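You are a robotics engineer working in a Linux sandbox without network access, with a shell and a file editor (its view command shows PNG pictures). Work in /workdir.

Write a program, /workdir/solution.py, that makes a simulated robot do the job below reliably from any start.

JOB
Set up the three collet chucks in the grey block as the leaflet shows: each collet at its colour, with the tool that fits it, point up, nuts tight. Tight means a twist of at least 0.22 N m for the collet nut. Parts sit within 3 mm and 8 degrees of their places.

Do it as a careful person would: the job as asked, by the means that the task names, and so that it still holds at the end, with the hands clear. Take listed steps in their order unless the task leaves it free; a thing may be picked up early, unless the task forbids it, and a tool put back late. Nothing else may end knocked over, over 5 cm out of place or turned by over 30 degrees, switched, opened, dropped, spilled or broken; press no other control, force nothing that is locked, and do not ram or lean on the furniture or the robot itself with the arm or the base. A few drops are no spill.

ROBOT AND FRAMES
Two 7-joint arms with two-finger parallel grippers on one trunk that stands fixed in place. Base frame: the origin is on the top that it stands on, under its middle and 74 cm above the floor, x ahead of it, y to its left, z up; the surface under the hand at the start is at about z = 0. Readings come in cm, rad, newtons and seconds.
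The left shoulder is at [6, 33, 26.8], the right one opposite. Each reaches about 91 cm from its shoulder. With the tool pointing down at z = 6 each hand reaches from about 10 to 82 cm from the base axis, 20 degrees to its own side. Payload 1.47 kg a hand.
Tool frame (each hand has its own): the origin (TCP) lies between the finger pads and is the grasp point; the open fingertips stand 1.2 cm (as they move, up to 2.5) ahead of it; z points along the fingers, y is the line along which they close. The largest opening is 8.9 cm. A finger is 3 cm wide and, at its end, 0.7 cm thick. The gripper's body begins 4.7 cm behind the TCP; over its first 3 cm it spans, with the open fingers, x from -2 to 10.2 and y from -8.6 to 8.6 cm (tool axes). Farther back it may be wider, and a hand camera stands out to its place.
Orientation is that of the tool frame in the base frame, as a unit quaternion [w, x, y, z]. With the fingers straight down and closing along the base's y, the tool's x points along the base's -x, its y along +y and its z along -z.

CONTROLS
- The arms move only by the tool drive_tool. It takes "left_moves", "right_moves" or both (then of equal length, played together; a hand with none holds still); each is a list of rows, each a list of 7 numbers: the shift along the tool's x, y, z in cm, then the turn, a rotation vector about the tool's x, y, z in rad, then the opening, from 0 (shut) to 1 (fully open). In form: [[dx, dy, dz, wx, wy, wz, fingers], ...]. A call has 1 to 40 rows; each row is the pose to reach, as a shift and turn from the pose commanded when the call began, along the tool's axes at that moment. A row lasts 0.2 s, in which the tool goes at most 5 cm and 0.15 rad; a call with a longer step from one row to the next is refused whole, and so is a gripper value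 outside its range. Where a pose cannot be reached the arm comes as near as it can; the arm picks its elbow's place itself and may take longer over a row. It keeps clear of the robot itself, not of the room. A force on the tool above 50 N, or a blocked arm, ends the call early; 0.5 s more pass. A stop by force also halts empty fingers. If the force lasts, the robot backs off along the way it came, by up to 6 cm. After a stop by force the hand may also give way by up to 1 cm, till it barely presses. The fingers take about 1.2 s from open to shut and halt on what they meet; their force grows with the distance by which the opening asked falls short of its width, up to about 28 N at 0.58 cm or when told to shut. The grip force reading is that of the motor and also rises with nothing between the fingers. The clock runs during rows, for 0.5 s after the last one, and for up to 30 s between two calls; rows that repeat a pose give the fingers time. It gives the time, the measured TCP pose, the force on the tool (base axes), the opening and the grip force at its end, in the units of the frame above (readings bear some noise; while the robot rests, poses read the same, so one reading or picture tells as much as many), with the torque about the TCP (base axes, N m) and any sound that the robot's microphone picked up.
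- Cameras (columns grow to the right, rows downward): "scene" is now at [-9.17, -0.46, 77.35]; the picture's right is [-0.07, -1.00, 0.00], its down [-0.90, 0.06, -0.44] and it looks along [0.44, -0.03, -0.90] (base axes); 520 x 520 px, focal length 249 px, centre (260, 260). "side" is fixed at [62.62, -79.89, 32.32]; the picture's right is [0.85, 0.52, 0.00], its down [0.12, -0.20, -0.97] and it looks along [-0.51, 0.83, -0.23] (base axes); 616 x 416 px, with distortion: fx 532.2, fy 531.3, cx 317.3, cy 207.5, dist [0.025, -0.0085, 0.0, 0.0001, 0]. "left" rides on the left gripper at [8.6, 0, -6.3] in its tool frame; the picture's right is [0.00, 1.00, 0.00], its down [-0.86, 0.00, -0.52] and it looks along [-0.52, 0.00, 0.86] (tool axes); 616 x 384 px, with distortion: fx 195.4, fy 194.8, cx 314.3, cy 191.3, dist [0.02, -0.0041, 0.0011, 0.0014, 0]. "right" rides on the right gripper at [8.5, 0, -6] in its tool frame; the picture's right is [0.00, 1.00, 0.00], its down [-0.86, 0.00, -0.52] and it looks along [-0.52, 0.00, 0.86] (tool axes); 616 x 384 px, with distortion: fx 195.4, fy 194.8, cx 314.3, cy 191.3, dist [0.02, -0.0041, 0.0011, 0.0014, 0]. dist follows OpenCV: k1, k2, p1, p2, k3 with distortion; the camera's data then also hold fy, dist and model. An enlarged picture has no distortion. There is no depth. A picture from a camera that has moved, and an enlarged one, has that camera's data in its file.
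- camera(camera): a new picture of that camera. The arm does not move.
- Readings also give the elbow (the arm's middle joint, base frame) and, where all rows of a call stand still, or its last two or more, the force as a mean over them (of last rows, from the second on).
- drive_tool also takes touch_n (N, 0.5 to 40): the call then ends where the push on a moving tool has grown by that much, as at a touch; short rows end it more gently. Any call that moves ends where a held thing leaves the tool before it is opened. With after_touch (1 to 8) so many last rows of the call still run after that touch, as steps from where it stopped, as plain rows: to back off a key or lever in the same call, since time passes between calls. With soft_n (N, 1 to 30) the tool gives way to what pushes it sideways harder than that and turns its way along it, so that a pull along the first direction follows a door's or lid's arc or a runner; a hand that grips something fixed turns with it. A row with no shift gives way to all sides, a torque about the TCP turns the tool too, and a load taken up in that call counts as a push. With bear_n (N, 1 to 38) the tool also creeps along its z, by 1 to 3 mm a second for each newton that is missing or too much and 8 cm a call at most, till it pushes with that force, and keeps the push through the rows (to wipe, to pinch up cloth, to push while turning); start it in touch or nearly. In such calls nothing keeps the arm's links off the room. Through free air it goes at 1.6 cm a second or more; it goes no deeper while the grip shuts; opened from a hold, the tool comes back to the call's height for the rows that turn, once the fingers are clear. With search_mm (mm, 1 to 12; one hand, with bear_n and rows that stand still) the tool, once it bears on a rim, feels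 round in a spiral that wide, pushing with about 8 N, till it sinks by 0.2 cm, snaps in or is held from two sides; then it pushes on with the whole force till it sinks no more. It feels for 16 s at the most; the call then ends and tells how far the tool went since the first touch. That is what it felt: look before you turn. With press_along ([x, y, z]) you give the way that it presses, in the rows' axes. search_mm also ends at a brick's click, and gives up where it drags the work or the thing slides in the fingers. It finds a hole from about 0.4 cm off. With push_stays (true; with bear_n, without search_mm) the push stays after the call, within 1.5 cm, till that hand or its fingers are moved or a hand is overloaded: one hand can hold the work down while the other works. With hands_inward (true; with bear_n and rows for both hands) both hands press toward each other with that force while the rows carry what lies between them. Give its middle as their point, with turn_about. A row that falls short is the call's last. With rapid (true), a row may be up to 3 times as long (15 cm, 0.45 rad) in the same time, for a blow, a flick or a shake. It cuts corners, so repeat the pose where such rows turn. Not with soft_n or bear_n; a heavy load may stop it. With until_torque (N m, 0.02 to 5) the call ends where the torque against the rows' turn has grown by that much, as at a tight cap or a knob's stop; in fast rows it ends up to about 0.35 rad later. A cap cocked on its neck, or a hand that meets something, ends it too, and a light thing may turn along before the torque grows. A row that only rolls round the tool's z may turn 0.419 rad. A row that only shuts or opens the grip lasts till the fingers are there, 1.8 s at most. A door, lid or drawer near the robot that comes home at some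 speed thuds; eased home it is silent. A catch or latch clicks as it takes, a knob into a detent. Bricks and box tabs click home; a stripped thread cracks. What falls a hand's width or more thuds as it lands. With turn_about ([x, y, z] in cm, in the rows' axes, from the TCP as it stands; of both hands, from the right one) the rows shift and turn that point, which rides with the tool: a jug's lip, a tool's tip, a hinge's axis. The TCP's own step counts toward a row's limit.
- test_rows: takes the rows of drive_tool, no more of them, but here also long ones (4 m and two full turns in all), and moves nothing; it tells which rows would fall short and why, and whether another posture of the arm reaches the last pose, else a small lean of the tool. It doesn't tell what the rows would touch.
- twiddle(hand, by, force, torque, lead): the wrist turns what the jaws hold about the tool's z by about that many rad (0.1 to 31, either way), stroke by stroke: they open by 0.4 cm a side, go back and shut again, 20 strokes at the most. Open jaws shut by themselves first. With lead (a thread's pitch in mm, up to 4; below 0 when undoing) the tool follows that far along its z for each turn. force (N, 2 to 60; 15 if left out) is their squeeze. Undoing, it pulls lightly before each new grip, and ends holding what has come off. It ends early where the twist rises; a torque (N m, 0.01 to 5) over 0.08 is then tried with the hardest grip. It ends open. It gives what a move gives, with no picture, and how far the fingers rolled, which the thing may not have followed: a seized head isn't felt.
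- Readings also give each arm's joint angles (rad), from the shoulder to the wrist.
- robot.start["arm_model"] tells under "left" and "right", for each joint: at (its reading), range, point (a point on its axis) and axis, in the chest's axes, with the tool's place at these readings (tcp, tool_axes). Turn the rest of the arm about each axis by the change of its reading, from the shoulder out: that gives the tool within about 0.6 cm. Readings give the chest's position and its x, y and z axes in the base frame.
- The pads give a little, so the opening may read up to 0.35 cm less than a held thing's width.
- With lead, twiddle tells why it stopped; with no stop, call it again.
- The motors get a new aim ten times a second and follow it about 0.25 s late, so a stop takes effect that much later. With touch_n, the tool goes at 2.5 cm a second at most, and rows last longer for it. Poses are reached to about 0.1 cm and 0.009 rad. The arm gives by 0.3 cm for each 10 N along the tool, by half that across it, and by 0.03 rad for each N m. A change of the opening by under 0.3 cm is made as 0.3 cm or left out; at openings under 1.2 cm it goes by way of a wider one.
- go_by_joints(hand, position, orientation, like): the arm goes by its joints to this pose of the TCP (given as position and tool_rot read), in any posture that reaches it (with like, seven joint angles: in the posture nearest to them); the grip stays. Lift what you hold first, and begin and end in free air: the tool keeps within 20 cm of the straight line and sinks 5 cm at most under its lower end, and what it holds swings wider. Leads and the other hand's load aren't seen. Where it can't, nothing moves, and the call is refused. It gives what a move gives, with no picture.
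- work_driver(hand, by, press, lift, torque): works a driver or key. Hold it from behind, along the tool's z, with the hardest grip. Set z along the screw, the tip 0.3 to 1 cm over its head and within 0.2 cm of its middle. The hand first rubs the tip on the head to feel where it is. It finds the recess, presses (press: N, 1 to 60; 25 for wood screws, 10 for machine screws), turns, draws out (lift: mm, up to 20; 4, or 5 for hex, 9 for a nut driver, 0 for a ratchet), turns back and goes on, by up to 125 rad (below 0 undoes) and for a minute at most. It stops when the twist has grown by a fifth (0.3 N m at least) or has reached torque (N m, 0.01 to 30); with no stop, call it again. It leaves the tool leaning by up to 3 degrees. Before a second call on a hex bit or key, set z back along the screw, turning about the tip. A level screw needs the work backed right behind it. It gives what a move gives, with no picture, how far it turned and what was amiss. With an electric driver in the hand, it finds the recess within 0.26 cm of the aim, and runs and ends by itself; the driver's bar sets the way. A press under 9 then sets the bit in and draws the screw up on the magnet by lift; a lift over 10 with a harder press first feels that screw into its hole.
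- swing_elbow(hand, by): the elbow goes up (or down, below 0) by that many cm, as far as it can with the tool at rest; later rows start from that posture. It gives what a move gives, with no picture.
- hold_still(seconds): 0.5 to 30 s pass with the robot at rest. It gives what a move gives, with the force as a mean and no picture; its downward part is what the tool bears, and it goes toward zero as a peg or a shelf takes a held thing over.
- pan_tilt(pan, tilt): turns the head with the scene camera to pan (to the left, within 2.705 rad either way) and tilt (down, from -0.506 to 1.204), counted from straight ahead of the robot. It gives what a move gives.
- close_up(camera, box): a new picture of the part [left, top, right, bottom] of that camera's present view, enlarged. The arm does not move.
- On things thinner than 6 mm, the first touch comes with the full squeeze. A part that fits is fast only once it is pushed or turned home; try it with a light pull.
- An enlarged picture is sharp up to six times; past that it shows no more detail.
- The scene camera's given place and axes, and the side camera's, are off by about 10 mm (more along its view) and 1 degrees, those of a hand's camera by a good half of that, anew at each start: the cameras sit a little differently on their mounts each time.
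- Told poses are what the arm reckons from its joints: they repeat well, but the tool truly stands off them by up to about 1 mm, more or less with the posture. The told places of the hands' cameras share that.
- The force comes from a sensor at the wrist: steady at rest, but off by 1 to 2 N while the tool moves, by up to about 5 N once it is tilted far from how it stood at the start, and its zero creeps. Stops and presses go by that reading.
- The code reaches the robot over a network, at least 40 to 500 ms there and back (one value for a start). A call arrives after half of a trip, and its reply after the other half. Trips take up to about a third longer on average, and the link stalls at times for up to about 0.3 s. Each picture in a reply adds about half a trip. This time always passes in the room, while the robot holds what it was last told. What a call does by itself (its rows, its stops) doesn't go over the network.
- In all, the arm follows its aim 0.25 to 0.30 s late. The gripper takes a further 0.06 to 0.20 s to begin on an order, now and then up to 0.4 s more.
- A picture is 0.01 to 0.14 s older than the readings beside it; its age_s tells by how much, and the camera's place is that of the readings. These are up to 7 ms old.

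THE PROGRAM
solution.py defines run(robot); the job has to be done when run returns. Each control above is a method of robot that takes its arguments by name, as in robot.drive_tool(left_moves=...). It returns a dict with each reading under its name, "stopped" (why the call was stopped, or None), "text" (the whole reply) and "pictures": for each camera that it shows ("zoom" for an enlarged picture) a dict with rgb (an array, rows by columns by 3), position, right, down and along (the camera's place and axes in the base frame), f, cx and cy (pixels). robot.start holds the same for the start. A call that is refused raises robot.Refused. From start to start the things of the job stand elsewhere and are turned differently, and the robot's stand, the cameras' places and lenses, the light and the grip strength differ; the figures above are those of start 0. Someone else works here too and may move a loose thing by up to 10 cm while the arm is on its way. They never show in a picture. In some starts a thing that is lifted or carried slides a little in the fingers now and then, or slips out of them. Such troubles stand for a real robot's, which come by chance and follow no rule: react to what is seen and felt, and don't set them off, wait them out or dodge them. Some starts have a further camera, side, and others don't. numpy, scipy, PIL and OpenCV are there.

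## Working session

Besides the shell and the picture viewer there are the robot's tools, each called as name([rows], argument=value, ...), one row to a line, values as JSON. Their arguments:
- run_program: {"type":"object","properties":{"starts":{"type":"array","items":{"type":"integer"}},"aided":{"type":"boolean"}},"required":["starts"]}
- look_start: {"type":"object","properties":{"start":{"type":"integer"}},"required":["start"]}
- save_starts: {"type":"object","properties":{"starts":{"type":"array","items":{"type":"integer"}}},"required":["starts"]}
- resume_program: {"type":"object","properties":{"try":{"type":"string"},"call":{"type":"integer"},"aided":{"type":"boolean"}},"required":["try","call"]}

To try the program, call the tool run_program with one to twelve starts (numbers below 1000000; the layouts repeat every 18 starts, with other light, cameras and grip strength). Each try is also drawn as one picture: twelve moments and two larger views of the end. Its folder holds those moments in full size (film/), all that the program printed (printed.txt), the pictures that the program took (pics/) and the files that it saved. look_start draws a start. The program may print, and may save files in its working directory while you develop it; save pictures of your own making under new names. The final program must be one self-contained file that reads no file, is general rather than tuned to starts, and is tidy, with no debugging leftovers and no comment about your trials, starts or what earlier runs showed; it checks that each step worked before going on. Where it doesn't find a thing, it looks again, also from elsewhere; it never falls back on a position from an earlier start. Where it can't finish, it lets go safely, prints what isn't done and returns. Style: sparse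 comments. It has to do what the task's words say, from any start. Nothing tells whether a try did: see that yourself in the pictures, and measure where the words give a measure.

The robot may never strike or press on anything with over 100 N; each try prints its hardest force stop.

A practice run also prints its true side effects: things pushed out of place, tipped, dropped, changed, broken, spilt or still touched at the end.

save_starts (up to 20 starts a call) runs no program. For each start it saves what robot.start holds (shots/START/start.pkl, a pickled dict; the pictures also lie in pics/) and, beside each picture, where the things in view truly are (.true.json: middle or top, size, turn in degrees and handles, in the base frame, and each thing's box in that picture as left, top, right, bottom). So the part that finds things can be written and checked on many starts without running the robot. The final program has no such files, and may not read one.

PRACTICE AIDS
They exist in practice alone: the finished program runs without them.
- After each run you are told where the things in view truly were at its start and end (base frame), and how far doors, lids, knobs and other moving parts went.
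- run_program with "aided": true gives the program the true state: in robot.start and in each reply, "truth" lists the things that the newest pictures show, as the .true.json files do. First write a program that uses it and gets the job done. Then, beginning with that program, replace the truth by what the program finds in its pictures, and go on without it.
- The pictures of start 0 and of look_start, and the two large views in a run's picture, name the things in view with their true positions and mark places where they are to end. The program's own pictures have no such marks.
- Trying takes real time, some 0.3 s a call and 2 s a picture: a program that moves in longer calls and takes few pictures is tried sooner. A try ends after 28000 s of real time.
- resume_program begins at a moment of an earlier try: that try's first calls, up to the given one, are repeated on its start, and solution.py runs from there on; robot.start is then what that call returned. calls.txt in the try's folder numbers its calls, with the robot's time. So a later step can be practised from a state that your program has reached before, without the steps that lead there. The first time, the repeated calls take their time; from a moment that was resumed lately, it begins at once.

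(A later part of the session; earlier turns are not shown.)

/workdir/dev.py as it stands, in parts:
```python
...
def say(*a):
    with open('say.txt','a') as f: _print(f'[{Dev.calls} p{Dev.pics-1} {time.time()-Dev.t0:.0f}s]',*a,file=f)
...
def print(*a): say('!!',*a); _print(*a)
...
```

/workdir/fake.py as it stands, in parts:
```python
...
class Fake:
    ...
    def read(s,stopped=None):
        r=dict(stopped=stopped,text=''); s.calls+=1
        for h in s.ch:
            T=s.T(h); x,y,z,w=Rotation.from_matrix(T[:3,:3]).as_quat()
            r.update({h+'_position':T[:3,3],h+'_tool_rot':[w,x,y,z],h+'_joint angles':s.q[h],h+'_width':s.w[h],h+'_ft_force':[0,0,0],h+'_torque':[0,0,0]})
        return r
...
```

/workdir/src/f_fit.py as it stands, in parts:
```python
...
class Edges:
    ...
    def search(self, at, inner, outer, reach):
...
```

run_program(starts=[100,101,102,103,104,105,106,107,108,109,110,111], aided=true)

```text
start 100: the program ran to its end; ended at 939 s after 322 calls; force stops 0; side effects: none; picture: runs/031_start100/film.png
truly, at the start (base frame, cm): collet chuck middle [23.5, 40.6, 5.4], turned -82.0 degrees; red collet middle [4.9, -12.2, 1.7], turned -134.0 degrees; gold drill middle [44.2, -21.3, 4.9], turned -74.0 degrees; collet chuck middle [39.7, 25.1, 4.8], turned -105.0 degrees; blue collet middle [7.8, -20.1, 1.7], turned -74.0 degrees; silver reamer middle [45.6, -25.9, 4.9], turned -74.0 degrees; collet chuck middle [22.7, 18.6, 2.3], turned 93.0 degrees; yellow collet middle [14.3, -5.6, 1.7], turned -118.0 degrees; black tap middle [42.9, -16.7, 4.9], turned -74.0 degrees; collet nut middle [40.3, -6.8, 1.0], turned 97.0 degrees; collet nut middle [27.9, -23.3, 1.0], turned -139.0 degrees; collet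 nut middle [35.6, -37.1, 1.0], turned -161.0 degrees; collet chuck leaflet middle [55.7, 12.8, 13.3], turned -93.0 degrees; chuck carrier block middle [24.4, 33.9, 2.7], turned -82.0 degrees; drill block middle [44.2, -21.3, 1.5], turned -74.0 degrees
truly, at the end (base frame, cm): collet chuck middle [27.0, -2.5, 5.4], turned 88.0 degrees; red collet middle [27.0, 12.5, 9.5], turned -73.0 degrees; gold drill middle [27.0, 12.5, 11.0], turned 7.0 degrees; collet chuck middle [27.0, 5.0, 5.4], turned -92.0 degrees; blue collet middle [27.0, 5.0, 9.5], turned -71.0 degrees; silver reamer middle [27.0, 4.9, 11.0], turned -24.0 degrees; collet chuck middle [27.0, 12.5, 5.4], turned 91.0 degrees; yellow collet middle [27.0, -2.5, 9.5], turned -109.0 degrees; black tap middle [27.0, -2.6, 11.0], turned -62.0 degrees; collet nut middle [27.0, 12.5, 10.6], turned 123.0 degrees; collet nut middle [27.0, 5.0, 10.6], turned -90.0 degrees; collet nut middle [27.0, -2.5, 10.6], turned -80.0 degrees
red: the chuck stands too high
yellow: the chuck stands too high
All three chucks are set up.

start 101: the program ran to its end; ended at 980 s after 361 calls; force stops 0; side effects: none; picture: runs/031_start101/film.png
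truly, at the start (base frame, cm): collet chuck middle [18.0, 24.3, 2.2], turned -102.0 degrees; red collet middle [21.4, -41.3, 1.7], turned -81.0 degrees; gold drill middle [38.4, -29.8, 4.9], turned -97.0 degrees; collet chuck middle [36.0, 14.2, 4.8], turned 6.0 degrees; blue collet middle [26.7, -47.4, 1.7], turned 83.0 degrees; silver reamer middle [37.8, -34.5, 4.9], turned -97.0 degrees; collet chuck middle [37.4, 0.7, 2.2], turned -46.0 degrees; yellow collet middle [15.3, -22.8, 1.7], turned 50.0 degrees; black tap middle [38.9, -25.0, 4.9], turned -97.0 degrees; collet nut middle [19.4, -29.0, 1.0], turned -63.0 degrees; collet nut middle [31.4, -46.1, 1.0], turned -177.0 degrees; collet nut middle [32.6, -52.6, 1.0], turned -142.0 degrees; collet chuck leaflet middle [56.0, -21.3, 13.3], turned -83.0 degrees; chuck carrier block middle [27.9, 15.4, 2.7], turned -85.0 degrees; drill block middle [38.4, -29.8, 1.5], turned -97.0 degrees
truly, at the end (base frame, cm): collet chuck middle [27.0, -7.5, 5.4], turned -92.0 degrees; red collet middle [27.0, -7.5, 9.5], turned -25.0 degrees; gold drill middle [27.0, -7.5, 11.0], turned -48.0 degrees; collet chuck middle [27.0, -15.0, 5.4], turned 88.0 degrees; blue collet middle [27.0, -15.0, 9.5], turned 139.0 degrees; silver reamer middle [27.0, -15.0, 11.0], turned -46.0 degrees; collet chuck middle [27.0, -22.5, 5.4], turned 88.0 degrees; yellow collet middle [26.9, -22.5, 9.5], turned 52.0 degrees; black tap middle [26.9, -22.5, 11.0], turned -91.0 degrees; collet nut middle [27.0, -7.5, 10.6], turned -65.0 degrees; collet nut middle [27.0, -15.0, 10.6], turned -134.0 degrees; collet nut middle [26.9, -22.5, 10.6], turned -112.0 degrees
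red: the chuck slipped out of the fingers
red: the chuck stands too high
yellow: the chuck stands too high
red: the red collet is not where it was
All three chucks are set up.

start 102: the program ran to its end; ended at 963 s after 348 calls; force stops 0; side effects: none; picture: runs/031_start102/film.png
truly, at the start (base frame, cm): collet chuck middle [41.9, 26.2, 4.8], turned 27.0 degrees; red collet middle [26.8, -34.5, 1.7], turned -102.0 degrees; gold drill middle [47.1, -30.6, 4.9], turned -79.0 degrees; collet chuck middle [39.6, 14.6, 4.8], turned 26.0 degrees; blue collet middle [15.4, -40.7, 1.7], turned 96.0 degrees; silver reamer middle [48.0, -35.3, 4.9], turned -79.0 degrees; collet chuck middle [20.2, 2.9, 5.4], turned -113.0 degrees; yellow collet middle [13.5, -24.5, 1.7], turned -63.0 degrees; black tap middle [46.2, -25.8, 4.9], turned -79.0 degrees; collet nut middle [38.6, -18.1, 1.0], turned 132.0 degrees; collet nut middle [38.3, -33.8, 1.0], turned -164.0 degrees; collet nut middle [43.4, -48.5, 1.0], turned -2.0 degrees; chuck carrier block middle [22.9, 9.1, 2.7], turned -113.0 degrees; collet chuck leaflet middle [63.8, -17.8, 13.3], turned -93.0 degrees; drill block middle [47.1, -30.6, 1.5], turned -79.0 degrees
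truly, at the end (base frame, cm): collet chuck middle [27.0, -22.5, 5.4], turned 88.0 degrees; red collet middle [27.0, -7.5, 9.5], turned -74.0 degrees; gold drill middle [27.0, -7.5, 11.0], turned -27.0 degrees; collet chuck middle [27.0, -15.0, 5.4], turned 88.0 degrees; blue collet middle [26.9, -15.0, 9.5], turned 148.0 degrees; silver reamer middle [26.9, -15.1, 11.0], turned -35.0 degrees; collet chuck middle [27.0, -7.5, 5.4], turned -92.0 degrees; yellow collet middle [27.0, -22.4, 9.5], turned -63.0 degrees; black tap middle [27.0, -22.4, 11.0], turned -61.0 degrees; collet nut middle [27.0, -7.5, 10.6], turned 138.0 degrees; collet nut middle [27.0, -15.0, 10.6], turned -154.0 degrees; collet nut middle [27.0, -22.5, 10.6], turned 15.0 degrees
yellow: the chuck slipped out of the fingers
yellow: the chuck stands too high
blue: the silver reamer is not where it was
blue: the silver reamer is not where it was
blue: a part has been moved
All three chucks are set up.

start 103: the program ran to its end; ended at 930 s after 331 calls; force stops 0; side effects: none; picture: runs/031_start103/film.png
truly, at the start (base frame, cm): collet chuck middle [43.1, 21.8, 4.8], turned -163.0 degrees; red collet middle [16.6, -25.7, 1.7], turned -105.0 degrees; gold drill middle [42.1, -28.1, 4.9], turned -100.0 degrees; collet chuck middle [35.8, 22.7, 4.8], turned 84.0 degrees; blue collet middle [31.9, -26.1, 1.7], turned -31.0 degrees; silver reamer middle [41.3, -32.8, 4.9], turned -100.0 degrees; collet chuck middle [41.0, 4.5, 4.8], turned -133.0 degrees; yellow collet middle [16.8, -12.7, 1.7], turned 119.0 degrees; black tap middle [42.9, -23.4, 4.9], turned -100.0 degrees; collet nut middle [37.3, -15.4, 1.0], turned 122.0 degrees; collet nut middle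 [26.2, -30.3, 1.0], turned -60.0 degrees; collet nut middle [19.5, -46.6, 1.0], turned -19.0 degrees; chuck carrier block middle [30.5, 24.0, 2.7], turned -90.0 degrees; collet chuck leaflet middle [62.9, -15.2, 13.3], turned -93.0 degrees; drill block middle [42.1, -28.1, 1.5], turned -100.0 degrees
truly, at the end (base frame, cm): collet chuck middle [27.0, -12.5, 5.4], turned -92.0 degrees; red collet middle [26.9, 2.5, 9.5], turned -92.0 degrees; gold drill middle [26.9, 2.5, 11.0], turned 172.0 degrees; collet chuck middle [27.0, -5.0, 5.4], turned 89.0 degrees; blue collet middle [27.0, -5.1, 9.5], turned -1.0 degrees; silver reamer middle [27.0, -5.1, 11.0], turned -61.0 degrees; collet chuck middle [27.0, 2.5, 5.4], turned 88.0 degrees; yellow collet middle [27.0, -12.5, 9.5], turned 118.0 degrees; black tap middle [27.1, -12.5, 11.0], turned -68.0 degrees; collet nut middle [27.0, 2.5, 10.6], turned 120.0 degrees; collet nut middle [27.0, -5.0, 10.6], turned -30.0 degrees; collet nut middle [27.0, -12.5, 10.6], turned 28.0 degrees
red: the gold drill stands too high
red: the fingers did not close on the gold drill
All three chucks are set up.

start 104: the program ran to its end; ended at 974 s after 354 calls; force stops 0; side effects: none; picture: runs/031_start104/film.png
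truly, at the start (base frame, cm): collet chuck middle [29.6, 32.9, 4.8], turned -85.0 degrees; red collet middle [8.2, -18.8, 1.7], turned -177.0 degrees; gold drill middle [39.1, -29.7, 4.9], turned -74.0 degrees; collet chuck middle [25.2, 23.4, 4.8], turned 27.0 degrees; blue collet middle [21.7, -36.0, 1.7], turned 90.0 degrees; silver reamer middle [40.4, -34.4, 4.9], turned -74.0 degrees; collet chuck middle [49.7, 5.5, 2.3], turned -59.0 degrees; yellow collet middle [18.9, -23.1, 1.7], turned -117.0 degrees; black tap middle [37.7, -25.1, 4.9], turned -74.0 degrees; collet nut middle [29.0, -29.0, 1.0], turned -134.0 degrees; collet nut middle [28.5, -41.3, 1.0], turned 25.0 degrees; collet nut middle [19.9, -45.2, 1.0], turned 112.0 degrees; collet chuck leaflet middle [65.6, -12.7, 13.3], turned -90.0 degrees; drill block middle [39.1, -29.7, 1.5], turned -74.0 degrees; chuck carrier block middle [42.0, 8.1, 2.7], turned -88.0 degrees
truly, at the end (base frame, cm): collet chuck middle [27.0, -17.5, 5.4], turned -91.0 degrees; red collet middle [27.0, -2.6, 9.5], turned -180.0 degrees; gold drill middle [27.0, -2.6, 11.0], turned -33.0 degrees; collet chuck middle [27.0, -10.0, 5.4], turned -92.0 degrees; blue collet middle [27.0, -10.1, 9.5], turned 116.0 degrees; silver reamer middle [27.0, -10.1, 11.0], turned -34.0 degrees; collet chuck middle [27.0, -2.5, 5.4], turned 88.0 degrees; yellow collet middle [27.0, -17.5, 9.5], turned -121.0 degrees; black tap middle [27.0, -17.5, 11.0], turned -62.0 degrees; collet nut middle [27.0, -2.5, 10.6], turned -115.0 degrees; collet nut middle [27.0, -10.1, 10.6], turned 41.0 degrees; collet nut middle [27.0, -17.5, 10.6], turned 158.0 degrees
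red: the chuck stands too high
red: the chuck stands too high
red: the nut is not where it was
All three chucks are set up.

start 105: the program ran to its end; ended at 887 s after 281 calls; force stops 0; side effects: none; picture: runs/031_start105/film.png
truly, at the start (base frame, cm): collet chuck middle [51.3, 21.5, 4.8], turned 57.0 degrees; red collet middle [17.3, -16.3, 1.7], turned -145.0 degrees; gold drill middle [45.4, -27.4, 4.9], turned -76.0 degrees; collet chuck middle [40.9, 8.0, 4.8], turned -153.0 degrees; blue collet middle [32.6, -40.3, 1.7], turned -168.0 degrees; silver reamer middle [46.5, -32.1, 4.9], turned -76.0 degrees; collet chuck middle [33.2, 6.0, 4.8], turned -135.0 degrees; yellow collet middle [16.1, -23.6, 1.7], turned 78.0 degrees; black tap middle [44.2, -22.8, 4.9], turned -76.0 degrees; collet nut middle [39.1, -12.9, 1.0], turned -103.0 degrees; collet nut middle [34.3, -29.0, 1.0], turned -70.0 degrees; collet nut middle [18.0, -35.2, 1.0], turned 30.0 degrees; chuck carrier block middle [30.5, 24.0, 2.7], turned -90.0 degrees; drill block middle [45.4, -27.4, 1.5], turned -76.0 degrees; collet chuck leaflet middle [62.6, -13.9, 13.3], turned -85.0 degrees
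truly, at the end (base frame, cm): collet chuck middle [27.0, -12.5, 5.4], turned 88.0 degrees; red collet middle [27.0, 2.5, 9.5], turned -127.0 degrees; gold drill middle [27.0, 2.5, 11.0], turned -32.0 degrees; collet chuck middle [27.0, -5.0, 5.4], turned 88.0 degrees; blue collet middle [27.1, -5.0, 9.5], turned -119.0 degrees; silver reamer middle [27.1, -5.1, 11.0], turned -18.0 degrees; collet chuck middle [27.0, 2.5, 5.4], turned -92.0 degrees; yellow collet middle [27.0, -12.5, 9.5], turned 89.0 degrees; black tap middle [27.0, -12.5, 11.0], turned -19.0 degrees; collet nut middle [27.0, 2.4, 10.6], turned -89.0 degrees; collet nut middle [27.0, -5.0, 10.6], turned -46.0 degrees; collet nut middle [27.0, -12.5, 10.6], turned 60.0 degrees
All three chucks are set up.

start 106: the program ran to its end; ended at 1031 s after 329 calls; force stops 0; side effects: none; picture: runs/031_start106/film.png
truly, at the start (base frame, cm): collet chuck middle [43.6, 29.4, 4.8], turned 59.0 degrees; red collet middle [30.3, -33.4, 1.7], turned 109.0 degrees; gold drill middle [47.5, -28.1, 4.9], turned -69.0 degrees; collet chuck middle [48.3, 10.4, 4.8], turned -148.0 degrees; blue collet middle [15.1, -39.0, 1.7], turned 124.0 degrees; silver reamer middle [49.2, -32.6, 4.9], turned -69.0 degrees; collet chuck middle [26.2, 6.9, 2.3], turned -158.0 degrees; yellow collet middle [15.5, -25.9, 1.7], turned 138.0 degrees; black tap middle [45.8, -23.6, 4.9], turned -69.0 degrees; collet nut middle [17.4, -17.5, 1.0], turned -142.0 degrees; collet nut middle [30.8, -28.2, 1.0], turned -73.0 degrees; collet nut middle [35.6, -47.2, 1.0], turned -2.0 degrees; chuck carrier block middle [30.5, 19.3, 2.7], turned -90.0 degrees; collet chuck leaflet middle [64.0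, -13.5, 13.3], turned -90.0 degrees; drill block middle [47.5, -28.1, 1.5], turned -69.0 degrees
truly, at the end (base frame, cm): collet chuck middle [27.0, -10.0, 5.4], turned 88.0 degrees; red collet middle [27.0, -2.5, 9.5], turned 135.0 degrees; gold drill middle [27.0, -2.5, 11.0], turned -17.0 degrees; collet chuck middle [27.0, -2.5, 5.4], turned -92.0 degrees; blue collet middle [26.9, -10.0, 9.5], turned 178.0 degrees; silver reamer middle [26.9, -10.1, 11.0], turned -17.0 degrees; collet chuck middle [27.0, -17.5, 5.4], turned -92.0 degrees; yellow collet middle [27.0, -17.5, 9.5], turned 135.0 degrees; black tap middle [27.0, -17.5, 11.0], turned 18.0 degrees; collet nut middle [27.0, -2.5, 10.6], turned -144.0 degrees; collet nut middle [27.0, -10.0, 10.6], turned 28.0 degrees; collet nut middle [27.0, -17.5, 10.6], turned 40.0 degrees
yellow: the chuck has to be taken anew for the yellow place
blue: the blue collet is not where it was
yellow: the black tap slipped out of the fingers
All three chucks are set up.

start 107: the program ran to its end; ended at 867 s after 307 calls; force stops 0; side effects: none; picture: runs/031_start107/film.png
truly, at the start (base frame, cm): collet chuck middle [22.4, 23.9, 4.8], turned -51.0 degrees; red collet middle [29.5, -41.2, 1.7], turned -3.0 degrees; gold drill middle [44.0, -37.5, 4.9], turned -94.0 degrees; collet chuck middle [43.8, 20.3, 4.8], turned 2.0 degrees; blue collet middle [26.7, -49.0, 1.7], turned -92.0 degrees; silver reamer middle [43.7, -42.3, 4.9], turned -94.0 degrees; collet chuck middle [45.0, 6.7, 4.8], turned -51.0 degrees; yellow collet middle [34.6, -18.9, 1.7], turned -37.0 degrees; black tap middle [44.4, -32.7, 4.9], turned -94.0 degrees; collet nut middle [38.7, -26.3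, 1.0], turned -12.0 degrees; collet nut middle [35.8, -34.9, 1.0], turned 30.0 degrees; collet nut middle [24.5, -56.1, 1.0], turned -79.0 degrees; chuck carrier block middle [30.5, 14.0, 2.7], turned -90.0 degrees; collet chuck leaflet middle [64.6, -11.1, 13.3], turned -88.0 degrees; drill block middle [44.0, -37.5, 1.5], turned -94.0 degrees
truly, at the end (base frame, cm): collet chuck middle [27.0, -22.5, 5.4], turned -92.0 degrees; red collet middle [27.0, -7.5, 9.5], turned 43.0 degrees; gold drill middle [27.0, -7.5, 11.0], turned -47.0 degrees; collet chuck middle [27.0, -15.0, 5.4], turned 88.0 degrees; blue collet middle [27.0, -15.0, 9.5], turned -61.0 degrees; silver reamer middle [27.0, -15.0, 11.0], turned -46.0 degrees; collet chuck middle [27.0, -7.5, 5.4], turned -92.0 degrees; yellow collet middle [27.0, -22.5, 9.5], turned -42.0 degrees; black tap middle [27.0, -22.5, 11.0], turned -63.0 degrees; collet nut middle [27.0, -7.5, 10.6], turned 0.0 degrees; collet nut middle [27.0, -15.0, 10.6], turned 44.0 degrees; collet nut middle [27.0, -22.5, 10.6], turned -20.0 degrees
blue: the blue collet slipped out of the fingers
yellow: the fingers did not close on the nut
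All three chucks are set up.

start 108: the program ran to its end; ended at 970 s after 301 calls; force stops 0; side effects: none; picture: runs/031_start108/film.png
truly, at the start (base frame, cm): collet chuck middle [14.3, 20.5, 4.8], turned -136.0 degrees; red collet middle [25.8, -27.0, 1.7], turned 135.0 degrees; gold drill middle [45.8, -33.1, 4.9], turned -95.0 degrees; collet chuck middle [22.0, 19.7, 4.8], turned 158.0 degrees; blue collet middle [19.3, -36.3, 1.7], turned 56.0 degrees; silver reamer middle [45.4, -37.9, 4.9], turned -95.0 degrees; collet chuck middle [20.7, 10.9, 2.2], turned 33.0 degrees; yellow collet middle [7.5, -14.3, 1.7], turned 96.0 degrees; black tap middle [46.2, -28.4, 4.9], turned -95.0 degrees; collet nut middle [17.9, -19.4, 1.0], turned 176.0 degrees; collet nut middle [37.6, -26.4, 1.0], turned 49.0 degrees; collet nut middle [28.3, -34.3, 1.0], turned -47.0 degrees; chuck carrier block middle [30.5, 24.0, 2.7], turned -90.0 degrees; collet chuck leaflet middle [53.6, 1.2, 13.3], turned -106.0 degrees; drill block middle [45.8, -33.1, 1.5], turned -95.0 degrees
truly, at the end (base frame, cm): collet chuck middle [27.0, -12.5, 5.4], turned -92.0 degrees; red collet middle [27.0, 2.5, 9.5], turned 166.0 degrees; gold drill middle [27.0, 2.5, 11.0], turned -33.0 degrees; collet chuck middle [27.0, -5.0, 5.4], turned -92.0 degrees; blue collet middle [27.0, -4.9, 9.5], turned 53.0 degrees; silver reamer middle [27.0, -4.9, 11.0], turned -47.0 degrees; collet chuck middle [27.0, 2.5, 5.4], turned 88.0 degrees; yellow collet middle [27.0, -12.5, 9.5], turned 86.0 degrees; black tap middle [27.1, -12.5, 11.0], turned -77.0 degrees; collet nut middle [27.0, 2.5, 10.6], turned -104.0 degrees; collet nut middle [27.0, -5.0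, 10.6], turned 66.0 degrees; collet nut middle [27.0, -12.4, 10.6], turned -29.0 degrees
red: the chuck stands too high
yellow: the nut is not where it was
All three chucks are set up.

start 109: the program ran to its end; ended at 922 s after 305 calls; force stops 0; side effects: none; picture: runs/031_start109/film.png
truly, at the start (base frame, cm): collet chuck middle [19.3, 34.7, 4.8], turned -175.0 degrees; red collet middle [6.0, -10.2, 1.7], turned 57.0 degrees; gold drill middle [47.7, -18.7, 4.9], turned -107.0 degrees; collet chuck middle [43.6, 24.6, 4.8], turned 170.0 degrees; blue collet middle [6.9, -22.0, 1.7], turned -61.0 degrees; silver reamer middle [46.3, -23.3, 4.9], turned -107.0 degrees; collet chuck middle [36.9, 25.8, 4.8], turned 82.0 degrees; yellow collet middle [14.8, -7.9, 1.7], turned 5.0 degrees; black tap middle [49.1, -14.1, 4.9], turned -107.0 degrees; collet nut middle [40.9, -5.6, 1.0], turned 135.0 degrees; collet nut middle [26.7, -21.3, 1.0], turned -102.0 degrees; collet nut middle [38.9, -19.3, 1.0], turned 171.0 degrees; chuck carrier block middle [30.5, 34.0, 2.7], turned -90.0 degrees; collet chuck leaflet middle [61.0, 17.9, 13.3], turned -96.0 degrees; drill block middle [47.7, -18.7, 1.5], turned -107.0 degrees
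truly, at the end (base frame, cm): collet chuck middle [27.0, -2.5, 5.4], turned 88.0 degrees; red collet middle [27.1, 12.5, 9.5], turned 118.0 degrees; gold drill middle [27.1, 12.5, 11.0], turned -63.0 degrees; collet chuck middle [27.0, 5.0, 5.4], turned 89.0 degrees; blue collet middle [26.9, 5.1, 9.5], turned 59.0 degrees; silver reamer middle [26.9, 5.1, 11.0], turned -64.0 degrees; collet chuck middle [27.0, 12.5, 5.4], turned 88.0 degrees; yellow collet middle [27.0, -2.5, 9.5], turned 20.0 degrees; black tap middle [27.0, -2.5, 11.0], turned -90.0 degrees; collet nut middle [27.0, 12.5, 10.6], turned 150.0 degrees; collet nut middle [27.0, 5.0, 10.6], turned -56.0 degrees; collet nut middle [27.0, -2.5, 10.6], turned -168.0 degrees
All three chucks are set up.

start 110: the program ran to its end; ended at 939 s after 275 calls; force stops 0; side effects: none; picture: runs/031_start110/film.png
truly, at the start (base frame, cm): collet chuck middle [39.8, 11.4, 4.8], turned 152.0 degrees; red collet middle [16.6, -33.8, 1.7], turned -151.0 degrees; gold drill middle [40.3, -37.9, 4.9], turned -92.0 degrees; collet chuck middle [18.9, 9.3, 5.4], turned -72.0 degrees; blue collet middle [15.9, -46.7, 1.7], turned 11.0 degrees; silver reamer middle [40.1, -42.7, 4.9], turned -92.0 degrees; collet chuck middle [40.4, 0.4, 4.8], turned -152.0 degrees; yellow collet middle [17.8, -25.7, 1.7], turned -82.0 degrees; black tap middle [40.4, -33.1, 4.9], turned -92.0 degrees; collet nut middle [46.9, -32.0, 1.0], turned 82.0 degrees; collet nut middle [23.0, -40.0, 1.0], turned -89.0 degrees; collet nut middle [47.9, -58.5, 1.0], turned 149.0 degrees; drill block middle [40.3, -37.9, 1.5], turned -92.0 degrees; collet chuck leaflet middle [64.8, -21.8, 13.3], turned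 -91.0 degrees
truly, at the end (base frame, cm): collet chuck middle [27.0, -27.5, 5.4], turned 88.0 degrees; red collet middle [26.9, -12.5, 9.5], turned -122.0 degrees; gold drill middle [26.9, -12.5, 11.0], turned -49.0 degrees; collet chuck middle [27.0, -20.0, 5.4], turned -92.0 degrees; blue collet middle [27.0, -20.0, 9.5], turned 83.0 degrees; silver reamer middle [27.0, -20.0, 11.0], turned -47.0 degrees; collet chuck middle [27.0, -12.5, 5.4], turned 88.0 degrees; yellow collet middle [27.0, -27.4, 9.5], turned -178.0 degrees; black tap middle [27.0, -27.4, 11.0], turned -77.0 degrees; collet nut middle [27.0, -19.9, 10.6], turned 85.0 degrees; collet nut middle [27.0, -12.5, 10.6], turned -58.0 degrees; collet nut middle [27.0, -27.4, 10.6], turned 165.0 degrees
All three chucks are set up.

start 111: the program ran to its end; ended at 952 s after 301 calls; force stops 0; side effects: none; picture: runs/031_start111/film.png
truly, at the start (base frame, cm): collet chuck middle [13.0, -1.0, 4.8], turned -78.0 degrees; red collet middle [10.4, -43.0, 1.7], turned -157.0 degrees; gold drill middle [41.1, -53.5, 4.9], turned -84.0 degrees; collet chuck middle [43.3, -5.3, 4.8], turned 174.0 degrees; blue collet middle [2.4, -60.3, 1.7], turned 170.0 degrees; silver reamer middle [41.6, -58.3, 4.9], turned -84.0 degrees; collet chuck middle [39.1, -22.6, 4.8], turned 92.0 degrees; yellow collet middle [17.1, -41.1, 1.7], turned -111.0 degrees; black tap middle [40.6, -48.7, 4.9], turned -84.0 degrees; collet nut middle [29.7, -37.3, 1.0], turned -92.0 degrees; collet nut middle [33.3, -57.9, 1.0], turned 2.0 degrees; collet nut middle [38.7, -66.2, 1.0], turned -124.0 degrees; chuck carrier block middle [25.5, -1.0, 2.7], turned -90.0 degrees; collet chuck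 leaflet middle [57.4, -37.8, 13.3], turned -86.0 degrees
truly, at the end (base frame, cm): collet chuck middle [22.0, -30.0, 5.4], turned -92.0 degrees; red collet middle [22.1, -22.5, 9.5], turned -92.0 degrees; gold drill middle [22.1, -22.5, 11.0], turned -46.0 degrees; collet chuck middle [22.0, -37.5, 5.4], turned 88.0 degrees; blue collet middle [22.0, -30.0, 9.5], turned -24.0 degrees; silver reamer middle [22.0, -30.0, 11.0], turned -63.0 degrees; collet chuck middle [22.0, -22.5, 5.4], turned 88.0 degrees; yellow collet middle [22.0, -37.4, 9.5], turned -41.0 degrees; black tap middle [22.0, -37.4, 11.0], turned -98.0 degrees; collet nut middle [22.0, -22.5, 10.6], turned -43.0 degrees; collet nut middle [22.0, -30.0, 10.6], turned 64.0 degrees; collet nut middle [22.0, -37.4, 10.6], turned -37.0 degrees
All three chucks are set up.
```

```bash
cd /workdir
for s in 101 102 104 106 108; do echo == $s; grep -B3 -A3 "not where it was" runs/031_start$s/say.txt | cut -c1-170; done
```

```text
== 101
[165 p33 389s]  refine grey block sup 0.83 [ 27.01 -15.27  -0.  ] 
[165 p33 390s] observe eye [ 28. -48.  20.] missing []
[167 p34 394s]  refine red collet sup 0.02 [ 21.47 -41.17   0.  ] true-est [5.63 2.97 0.  ] tilt 0/0.0
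[167 p34 394s] !! red: the red collet is not where it was
[170 p34 399s] go look right [ 20.4 -39.3  29.4] yaw 60 pitch 0 cost 0.8
[172 p35 402s] observe eye [ 16. -46.  35.] missing []
[176 p35 407s] go approach right [ 27.3 -38.2   5. ] yaw 15 pitch 15 cost 0.9
== 102
[213 p47 478s]  refine grey block sup 0.95 [ 27.54 -15.02  -0.  ] 
[213 p47 479s] observe eye [ 46. -43.  24.] missing []
[215 p48 483s]  refine drill block sup 0.21 [ 46.44 -30.62  -0.  ] 
[215 p48 483s] !! blue: the silver reamer is not where it was
[217 p48 485s] go look right [ 47.4 -29.7  29.7] yaw 90 pitch 15 cost 0.2
[219 p49 488s] observe eye [ 48. -36.  36.] missing []
[221 p49 491s] go approach right [ 47.3 -35.3   8.5] yaw 75 pitch 0 cost 0.0
[223 p50 492s]  refine grey block sup 0.98 [ 27.52 -15.04  -0.  ] 
[223 p50 493s] observe eye [ 45. -43.  24.] missing []
[225 p51 495s]  refine drill block sup 0.21 [ 46.44 -30.61  -0.  ] 
[225 p51 495s] !! blue: the silver reamer is not where it was
[227 p51 497s] go look right [ 47.4 -20.4  26.6] yaw 90 pitch 30 cost 1.5
[229 p52 500s] observe eye [ 48. -25.  34.] missing []
[231 p52 504s] go approach right [ 46.4 -25.6   8.5] yaw 75 pitch 0 cost 0.0
== 104
[270 p56 587s]  refine grey block sup 0.88 [27.08 -9.94 -0.  ] 
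[270 p56 587s] observe eye [ 40. -26.  20.] missing []
[272 p57 591s]  refine nut sup 0.09 [ 31.77 -20.76   0.  ] true-est [-2.77 -8.24 -0.02] tilt 0/0.0
[272 p57 591s] !! red: the nut is not where it was
[275 p57 596s] go approach right [ 29.1 -28.9   2.9] yaw -105 pitch 0 cost 0.1
[277 p58 598s] observe eye [ 31. -20.  22.] missing ['nut']
[279 p59 601s]  refine nut sup 0.97 [ 29.13 -28.91   0.  ] true-est [-0.13 -0.09 -0.02] tilt 0/0.0
== 106
[138 p30 366s] go approach right [ 15.8 -39.3   5.1] yaw 150 pitch -40 cost 2.1
[140 p31 368s] observe eye [ 26. -45.  16.] missing []
[142 p32 372s]  refine blue collet sup 0.13 [ 15.04 -38.83   0.  ] true-est [-7.04 -3.77  0.  ] tilt 0/0.0
[142 p32 372s] !! blue: the blue collet is not where it was
[145 p32 377s] go look right [ 14.6 -39.2  28.3] yaw 150 pitch 0 cost 0.8
[147 p33 379s]  refine grey block sup 0.72 [ 26.98 -10.17  -0.  ] 
[147 p33 380s] observe eye [ 22. -44.  35.] missing []
== 108
[260 p57 808s] go approach right [ 28.6 -34.3   3.2] yaw -0 pitch 15 cost 0.8
[262 p58 809s] observe eye [ 22. -35.  24.] missing []
[264 p59 813s]  refine nut sup 0.07 [ 28.44 -34.01   0.  ] true-est [-5.94  1.51 -0.02] tilt 0/0.0
[264 p59 813s] !! yellow: the nut is not where it was
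[267 p59 817s] go look right [ 33.8 -32.1  27.9] yaw 30 pitch 15 cost 0.2
[269 p60 819s]  refine grey block sup 0.85 [26.72 -5.37 -0.  ] 
[269 p60 819s] observe eye [ 28. -36.  36.] missing []
```

```bash
cd /workdir; echo 103; grep -B8 -A22 "drill stands too high" runs/031_start103/say.txt | cut -c1-200; echo 107; grep -B5 -A7 "did not close" runs/031_start107/say.txt | cut -c1-170; grep -h "SIGHT" runs/031_*/say.txt | grep -v "tilt [012]/" | cut -c1-170; cat runs/031_start103/printed.txt | tail -5 | cut -c1-300; ls runs/031_start103
```

```text
103
[176 p42 460s] ['heard: thud']
[178 p43 462s]  SIGHT True gold drill sup 0.14 dz 0.01 true-est [ 13.34   3.66 -10.61] tilt 90/0.0
[180 p43 465s] go look right [21.7  2.6 25.7] yaw -0 pitch -15 cost 0.5
[182 p44 467s]  SIGHT True gold drill sup 0.00 dz -0.00 true-est [ 13.29   3.63 -10.6 ] tilt 90/0.0
[185 p44 471s] go look right [31.7  4.8 25.7] yaw -150 pitch -15 cost 0.5
[186 p45 472s]  SIGHT False gold drill sup 0.00 dz -0.00 true-est [ 13.29   3.63 -10.6 ] tilt 90/0.0
[188 p45 474s] go look right [27.2  7.6 25.7] yaw -90 pitch -15 cost 0.5
[189 p46 475s]  SIGHT False gold drill sup 0.65 dz 2.31 true-est [ 13.32   3.63 -12.91] tilt 90/0.0
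[189 p46 475s] !! red: the gold drill stands too high
[191 p46 478s] go approach right [27.   2.4 16.9] yaw -0 pitch 0 cost 0.0
[196 p46 486s] !! red: the fingers did not close on the gold drill
[198 p46 488s] go look right [34.5  4.2 28.1] yaw -0 pitch 15 cost 2.2
[200 p47 490s]  refine grey block sup 0.93 [27.17 -4.89 -0.  ] 
[200 p47 491s] observe eye [28.  4. 36.] missing []
[202 p47 497s] go approach right [40.6  7.5  2.9] yaw -105 pitch -15 cost 3.5
[204 p48 499s]  refine grey block sup 0.54 [27.47 -4.9  -0.  ] 
[204 p48 499s] observe eye [42. 17. 18.] missing []
[206 p49 503s]  refine gold drill sup 0.91 [39.17  1.93  0.4 ] true-est [-0.02 -0.18 -0.  ] tilt 90/90.0
[207 p49 505s]  feel False tcp [40.75  7.53  2.84] foot None F [0.1, 0.1, 1.1] w 2.44
[211 p49 516s] go insert right [28.2  0.2 15.4] yaw -61 pitch 75 cost 0.0
[212 p50 517s]  fit gold drill sup 0.81 foot [26.94  2.46 14.47] d [-0.22 -0.02  0.17] deg [ 0.1 -1.1  0.3]
[212 p50 517s]  GRIP prior true-est [-0.13  0.01  0.05] tilt 0/0.2 | post true-est [-0.12  0.01  0.03] tilt 0/0.2
[212 p50 517s]  fit stack sup 0.83 foot [26.93  2.61 -0.  ] d [-0.09  0.23  0.  ] deg [ 0.   0.  -0.1]
[213 p50 525s]  feel False tcp [28.1   0.51 13.33] foot [26.93  2.66  7.49] F [0.7, 0.2, 2.4] w 0.79
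[216 p51 529s]  SIGHT False gold drill sup 0.79 dz 0.15 true-est [ 0.01 -0.05 -0.15] tilt 1/0.0
[216 p51 529s] ===== fill blue 2
[221 p51 533s] go approach right [ 41.5 -32.9   8.5] yaw -135 pitch 0 cost 0.0
[223 p52 535s] observe eye [ 47. -27.  25.] missing []
[225 p53 538s]  refine drill block sup 1.00 [ 42.41 -28.25   0.  ] 
[230 p53 548s] go insert right [27.  -5.1 17.6] yaw -96 pitch 0 cost 0.0
[231 p54 548s]  fit silver reamer sup 0.93 foot [26.98 -5.09 14.74] d [-0.08 -0.01  0.01] deg [ 0.1 -2.2  0. ]
107
[266 p63 752s]  SIGHT False nut sup 0.76 dz 0.03 true-est [-0.01 -0.12 -0.02] tilt 0/0.0
[266 p63 752s] ===== fill yellow 3
[268 p63 756s] go approach right [ 24.6 -55.9   2.9] yaw -120 pitch 0 cost 0.1
[270 p64 758s] observe eye [ 29. -48.  22.] missing []
[272 p65 761s]  refine nut sup 0.94 [ 24.56 -56.     0.  ] true-est [-0.06 -0.1  -0.02] tilt 0/0.0
[275 p65 765s] !! yellow: the fingers did not close on the nut
[278 p65 768s] go look right [ 20.1 -57.8  27.1] yaw -120 pitch 15 cost 0.2
[280 p66 770s] observe eye [ 24. -52.  36.] missing []
[282 p66 772s] go approach right [ 21.8 -60.5   2.9] yaw -120 pitch 0 cost 0.1
[284 p67 774s] observe eye [ 27. -53.  22.] missing []
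[286 p68 777s]  refine nut sup 0.95 [ 21.65 -60.66   0.  ] true-est [-0.05 -0.04 -0.02] tilt 0/0.0
[291 p68 788s] go insert right [ 27.1 -22.5  14. ] yaw -44 pitch -0 cost 0.0
[292 p69 789s]  fit nut sup 0.80 foot [ 27.11 -22.5   18.32] d [ 0.03 -0.01  0.55] deg [ 0.   2.7 -0. ]
[178 p43 462s]  SIGHT True gold drill sup 0.14 dz 0.01 true-est [ 13.34   3.66 -10.61] tilt 90/0.0
[182 p44 467s]  SIGHT True gold drill sup 0.00 dz -0.00 true-est [ 13.29   3.63 -10.6 ] tilt 90/0.0
[186 p45 472s]  SIGHT False gold drill sup 0.00 dz -0.00 true-est [ 13.29   3.63 -10.6 ] tilt 90/0.0
[189 p46 475s]  SIGHT False gold drill sup 0.65 dz 2.31 true-est [ 13.32   3.63 -12.91] tilt 90/0.0
red: the gold drill stands too high
red: the fingers did not close on the gold drill
All three chucks are set up.
calls.txt
film
film.png
log.pkl
pics
printed.txt
say.txt
solution.py
```

```bash
cd /workdir; grep -B14 "heard: thud" runs/031_start103/say.txt | cut -c1-220; echo; grep -B8 -A14 "reamer is not where" runs/031_start102/say.txt | cut -c1-150 | sed -n '1,7p;23,40p'; python3 lg.py 031_103:42,43,46 031_102:47,48,49 cols=3 gamma=0.7
```

```text
[164 p40 401s]  fit stack sup 0.79 foot [27.01  2.42 -0.  ] d [ 0.13 -0.05  0.  ] deg [0. 0. 0.]
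[166 p40 403s] go insert right [27.   2.6 17.5] yaw -81 pitch -6 cost 0.0
[167 p41 404s]  fit gold drill sup 0.98 foot [26.87  3.05 15.15] d [ 0.6   0.01 -0.44] deg [ 0.1  4.7 -0. ]
[167 p41 404s]  GRIP prior true-est [ 0.91 -0.05  0.08] tilt 7/0.3 | post true-est [ 0.78 -0.05  0.25] tilt 7/4.6
[167 p41 404s]  fit stack sup 0.83 foot [27.01  2.36 -0.  ] d [ 0.01 -0.08  0.  ] deg [ 0.   0.  -0.1]
[168 p41 408s]  feel False tcp [27.05  2.69 19.27] foot [27.09  2.38 11.55] F [0.1, 0.3, 0.6] w 0.79
[169 p41 420s] STOPPED drive_tool stopped in row 3 (right hand): it sank and bears again, or is held from two sides; the commanded pose is now the measured one 3.61 0.77
[169 p41 420s] SEARCH [8.31, 68.05, 31.83] [27.12, 2.61, 18.68] ['the right tool went since the first touch: [0.06, -0.17, -0.57]', 'stopped in row 3 (right hand): it sank and bears again, or is held from two sides; the 
[172 p41 424s] go insert right [27.   2.7 17.3] yaw -81 pitch -11 cost 0.0
[173 p42 425s]  fit gold drill sup 0.92 foot [26.93  2.86 15.01] d [ 0.48 -0.01 -0.38] deg [ 0.2  4.6 -0.1]
[173 p42 425s]  GRIP prior true-est [ 0.75 -0.03  0.3 ] tilt 9/0.1 | post true-est [ 0.65 -0.03  0.45] tilt 9/4.1
[173 p42 425s]  fit stack sup 0.87 foot [27.01  2.37 -0.  ] d [ 0. -0.  0.] deg [ 0.   0.  -0.1]
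[174 p42 429s]  feel False tcp [26.96  2.86 19.31] foot [27.01  2.44 11.74] F [0.3, 0.1, 0.8] w 0.77
[175 p42 456s] SEARCH [8.31, 68.05, 31.83] [28.11, 2.3, 14.15] ['the right tool went since the first touch: [1.17, -0.51, -5.14]'] None
[176 p42 460s] ['heard: thud']

[205 p45 459s]  fit stack sup 0.73 foot [26.82 -7.41 -0.  ] d [-0.07  0.19 -0.  ] deg [0.  0.  0.4]
[206 p45 470s]  feel False tcp [26.94 -7.35 14.61] foot [26.91 -7.38  6.65] F [-0.7, 0.3, 0.4] w 0.81
[209 p46 473s]  SIGHT True gold drill sup 0.83 dz -0.03 true-est [ 0.13 -0.06  0.03] tilt 1/0.0
[209 p46 473s] ===== fill blue 2
[211 p46 477s] go approach right [ 48.  -35.2   8.5] yaw 75 pitch 0 cost 0.0
[213 p47 478s]  refine grey block sup 0.95 [ 27.54 -15.02  -0.  ] 
[213 p47 479s] observe eye [ 46. -43.  24.] missing []
[235 p53 513s] go approach right [ 47.5 -34.9   8.5] yaw 60 pitch 0 cost 0.0
[237 p54 514s] observe eye [ 44. -42.  24.] missing []
[239 p55 517s]  refine drill block sup 0.47 [ 46.82 -30.55  -0.  ] 
[244 p55 527s] go insert right [ 26.9 -15.   17.7] yaw 109 pitch 0 cost 0.0
[245 p56 528s]  fit silver reamer sup 0.92 foot [ 26.86 -14.82  14.61] d [-0.25 -0.01  0.1 ] deg [ 0.  -1.4  0. ]
[245 p56 528s]  GRIP prior true-est [-0.15 -0.01  0.01] tilt 1/0.2 | post true-est [-0.11 -0.01 -0.01] tilt 1/0.2
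[245 p56 528s]  fit stack sup 0.62 foot [ 27.06 -14.83  -0.  ] d [0.15 0.22 0.  ] deg [ 0.   0.  -0.5]
[246 p56 531s]  feel False tcp [ 27.11 -14.87  19.14] foot [ 27.13 -14.84  11.06] F [-0.3, 0.1, -0.9] w 0.97
```

View /workdir/v/a.png

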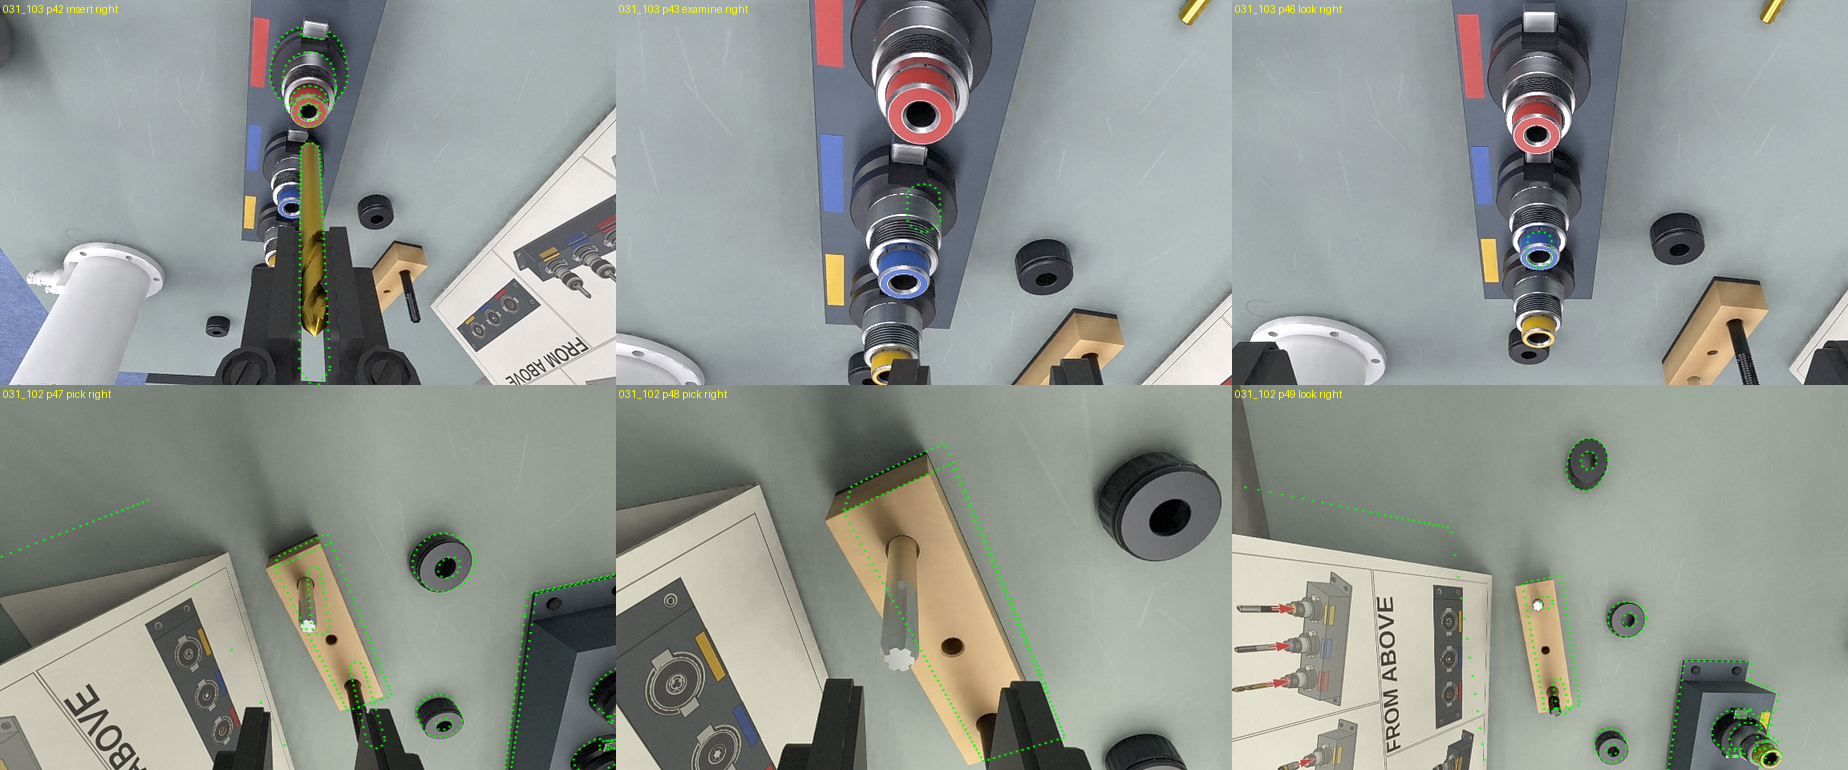

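```bash
cd /workdir; grep -A9 "fill red 2" runs/031_start103/say.txt | cut -c1-200 | tail -5; python3 - <<'E'
import re,glob,numpy as np,collections
sup=collections.defaultdict(list)
for f in sorted(glob.glob('runs/0[23][0-9]_*/say.txt')):
    if f[5:8]<'024': continue
    L=open(f).read().split('\n')
    for i,l in enumerate(L):
        m=re.search(r'GRIP prior true-est \[(.*?)\] tilt (\d+)/([\d.]+).*post true-est \[(.*?)\] tilt \d+/([\d.]+)',l)
        if m:
            a=np.array(m[1].split(),float); b=np.array(m[4].split(),float); dt=abs(int(m[2])-float(m[3]))
            if (np.abs(a).max()>.4 or np.abs(b).max()>.3 or 3<dt<170) and f[5:8] not in ('029','030'): print(f[5:-8].replace('start',''),l.split()[1],' '.join(L[i-1].split()[4:]).split('foot')[0],a,m[2],m[3],'->',b,m[5])
        m=re.search(r'refine (.*) sup ([\d.]+)',l)
        if m and f[5:8]=='031' and 'grey' not in m[1]: sup[m[1].split()[-1]].append(float(m[2]))
for k,v in sup.items(): print(k,len(v),sorted(v)[:9])
E
```

```text
[164 p40 401s]  fit gold drill sup 0.86 foot [26.8   3.42 15.19] d [ 0.97  0.01 -0.46] deg [ 0.3  5.3 -0. ]
[164 p40 401s]  GRIP prior true-est [ 1.07 -0.07  0.02] tilt 0/0.1 | post true-est [ 0.81 -0.07  0.14] tilt 0/6.6
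[164 p40 401s]  fit stack sup 0.79 foot [27.01  2.42 -0.  ] d [ 0.13 -0.05  0.  ] deg [0. 0. 0.]
[166 p40 403s] go insert right [27.   2.6 17.5] yaw -81 pitch -6 cost 0.0
[167 p41 404s]  fit gold drill sup 0.98 foot [26.87  3.05 15.15] d [ 0.6   0.01 -0.44] deg [ 0.1  4.7 -0. ]
028_3 p38 yellow collet sup 0.57  [-0.04 -0.01 -0.09] 0 0.1 -> [-0.22  0.06  1.21] 24.2
028_3 p39 yellow collet sup 0.54  [-0.22  0.06  1.21] 0 24.2 -> [-0.22  0.06  1.21] 24.2
028_6 p14 chuck sup 0.88  [-0.21 -0.06  0.38] 5 0.3 -> [-0.1  -0.06  0.15] 6.0
028_7 p52 gold drill sup 0.98  [-0.07 -0.01  0.44] 2 0.1 -> [ 0.15 -0.01 -0.13] 4.1
031_103 p40 gold drill sup 0.86  [ 1.07 -0.07  0.02] 0 0.1 -> [ 0.81 -0.07  0.14] 6.6
031_103 p41 gold drill sup 0.98  [ 0.91 -0.05  0.08] 7 0.3 -> [ 0.78 -0.05  0.25] 4.6
031_103 p42 gold drill sup 0.92  [ 0.75 -0.03  0.3 ] 9 0.1 -> [ 0.65 -0.03  0.45] 4.1
031_106 p25 chuck sup 0.71  [-0.1   0.02  0.14] 4 0.2 -> [-0.11  0.02  0.13] 0.2
031_107 p69 nut sup 0.80  [-0.11 -0.02  0.5 ] 0 0.2 -> [-0.11 -0.02 -0.02] 0.2
031_108 p9 chuck sup 0.82  [-0.13 -0.   -0.07] 4 0.2 -> [-0.13 -0.   -0.11] 0.2
chuck 39 [0.5, 0.53, 0.57, 0.68, 0.71, 0.72, 0.73, 0.74, 0.76]
collet 39 [0.02, 0.13, 0.66, 0.67, 0.68, 0.69, 0.69, 0.69, 0.7]
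block 38 [0.21, 0.21, 0.47, 0.64, 0.69, 0.7, 0.71, 0.79, 0.87]
nut 39 [0.07, 0.09, 0.74, 0.83, 0.86, 0.86, 0.86, 0.87, 0.88]
drill 1 [0.91]
tap 1 [0.81]
```

```bash
cd /workdir; grep -A6 "fill red 2" runs/031_start103/say.txt | cut -c1-200; grep "refine drill block" runs/031_*/say.txt | awk '{ if ($8<0.93) print }' | cut -c6-120; python3 lg.py 031_103:38,39,40 cols=3 gamma=0.7
```

```text
[150 p37 372s] ===== fill red 2
[154 p37 376s] go approach right [ 42.3 -28.    8.5] yaw -120 pitch 0 cost 0.0
[156 p38 382s] observe eye [ 46. -21.  25.] missing []
[158 p39 386s]  refine drill block sup 0.64 [ 42.73 -24.53   0.  ] 
[163 p39 400s] go insert right [26.9  2.5 17.6] yaw -81 pitch 0 cost 0.0
[164 p40 401s]  fit gold drill sup 0.86 foot [26.8   3.42 15.19] d [ 0.97  0.01 -0.46] deg [ 0.3  5.3 -0. ]
[164 p40 401s]  GRIP prior true-est [ 1.07 -0.07  0.02] tilt 0/0.1 | post true-est [ 0.81 -0.07  0.14] tilt 0/6.6
031_start101/say.txt:[231 p49 504s]  refine drill block sup 0.71 [ 38.37 -29.92   0.  ] 
031_start102/say.txt:[199 p44 447s]  refine drill block sup 0.90 [ 47.12 -30.45  -0.  ] 
031_start102/say.txt:[215 p48 483s]  refine drill block sup 0.21 [ 46.44 -30.62  -0.  ] 
031_start102/say.txt:[225 p51 495s]  refine drill block sup 0.21 [ 46.44 -30.61  -0.  ] 
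031_start102/say.txt:[239 p55 517s]  refine drill block sup 0.47 [ 46.82 -30.55  -0.  ] 
031_start103/say.txt:[158 p39 386s]  refine drill block sup 0.64 [ 42.73 -24.53   0.  ] 
031_start104/say.txt:[216 p45 491s]  refine drill block sup 0.92 [ 39.15 -29.7   -0.  ] 
031_start104/say.txt:[235 p49 526s]  refine drill block sup 0.89 [ 39.19 -29.7   -0.  ] 
031_start107/say.txt:[174 p41 406s]  refine drill block sup 0.79 [ 44.08 -37.68   0.  ] 
031_start108/say.txt:[174 p39 447s]  refine drill block sup 0.88 [ 45.52 -33.16   0.  ] 
031_start110/say.txt:[147 p35 411s]  refine drill block sup 0.70 [ 40.23 -38.12   0.  ] 
031_start111/say.txt:[176 p43 508s]  refine drill block sup 0.69 [ 41.24 -53.57   0.  ] 
031_start111/say.txt:[192 p47 552s]  refine drill block sup 0.87 [ 41.09 -53.6    0.  ] 
```

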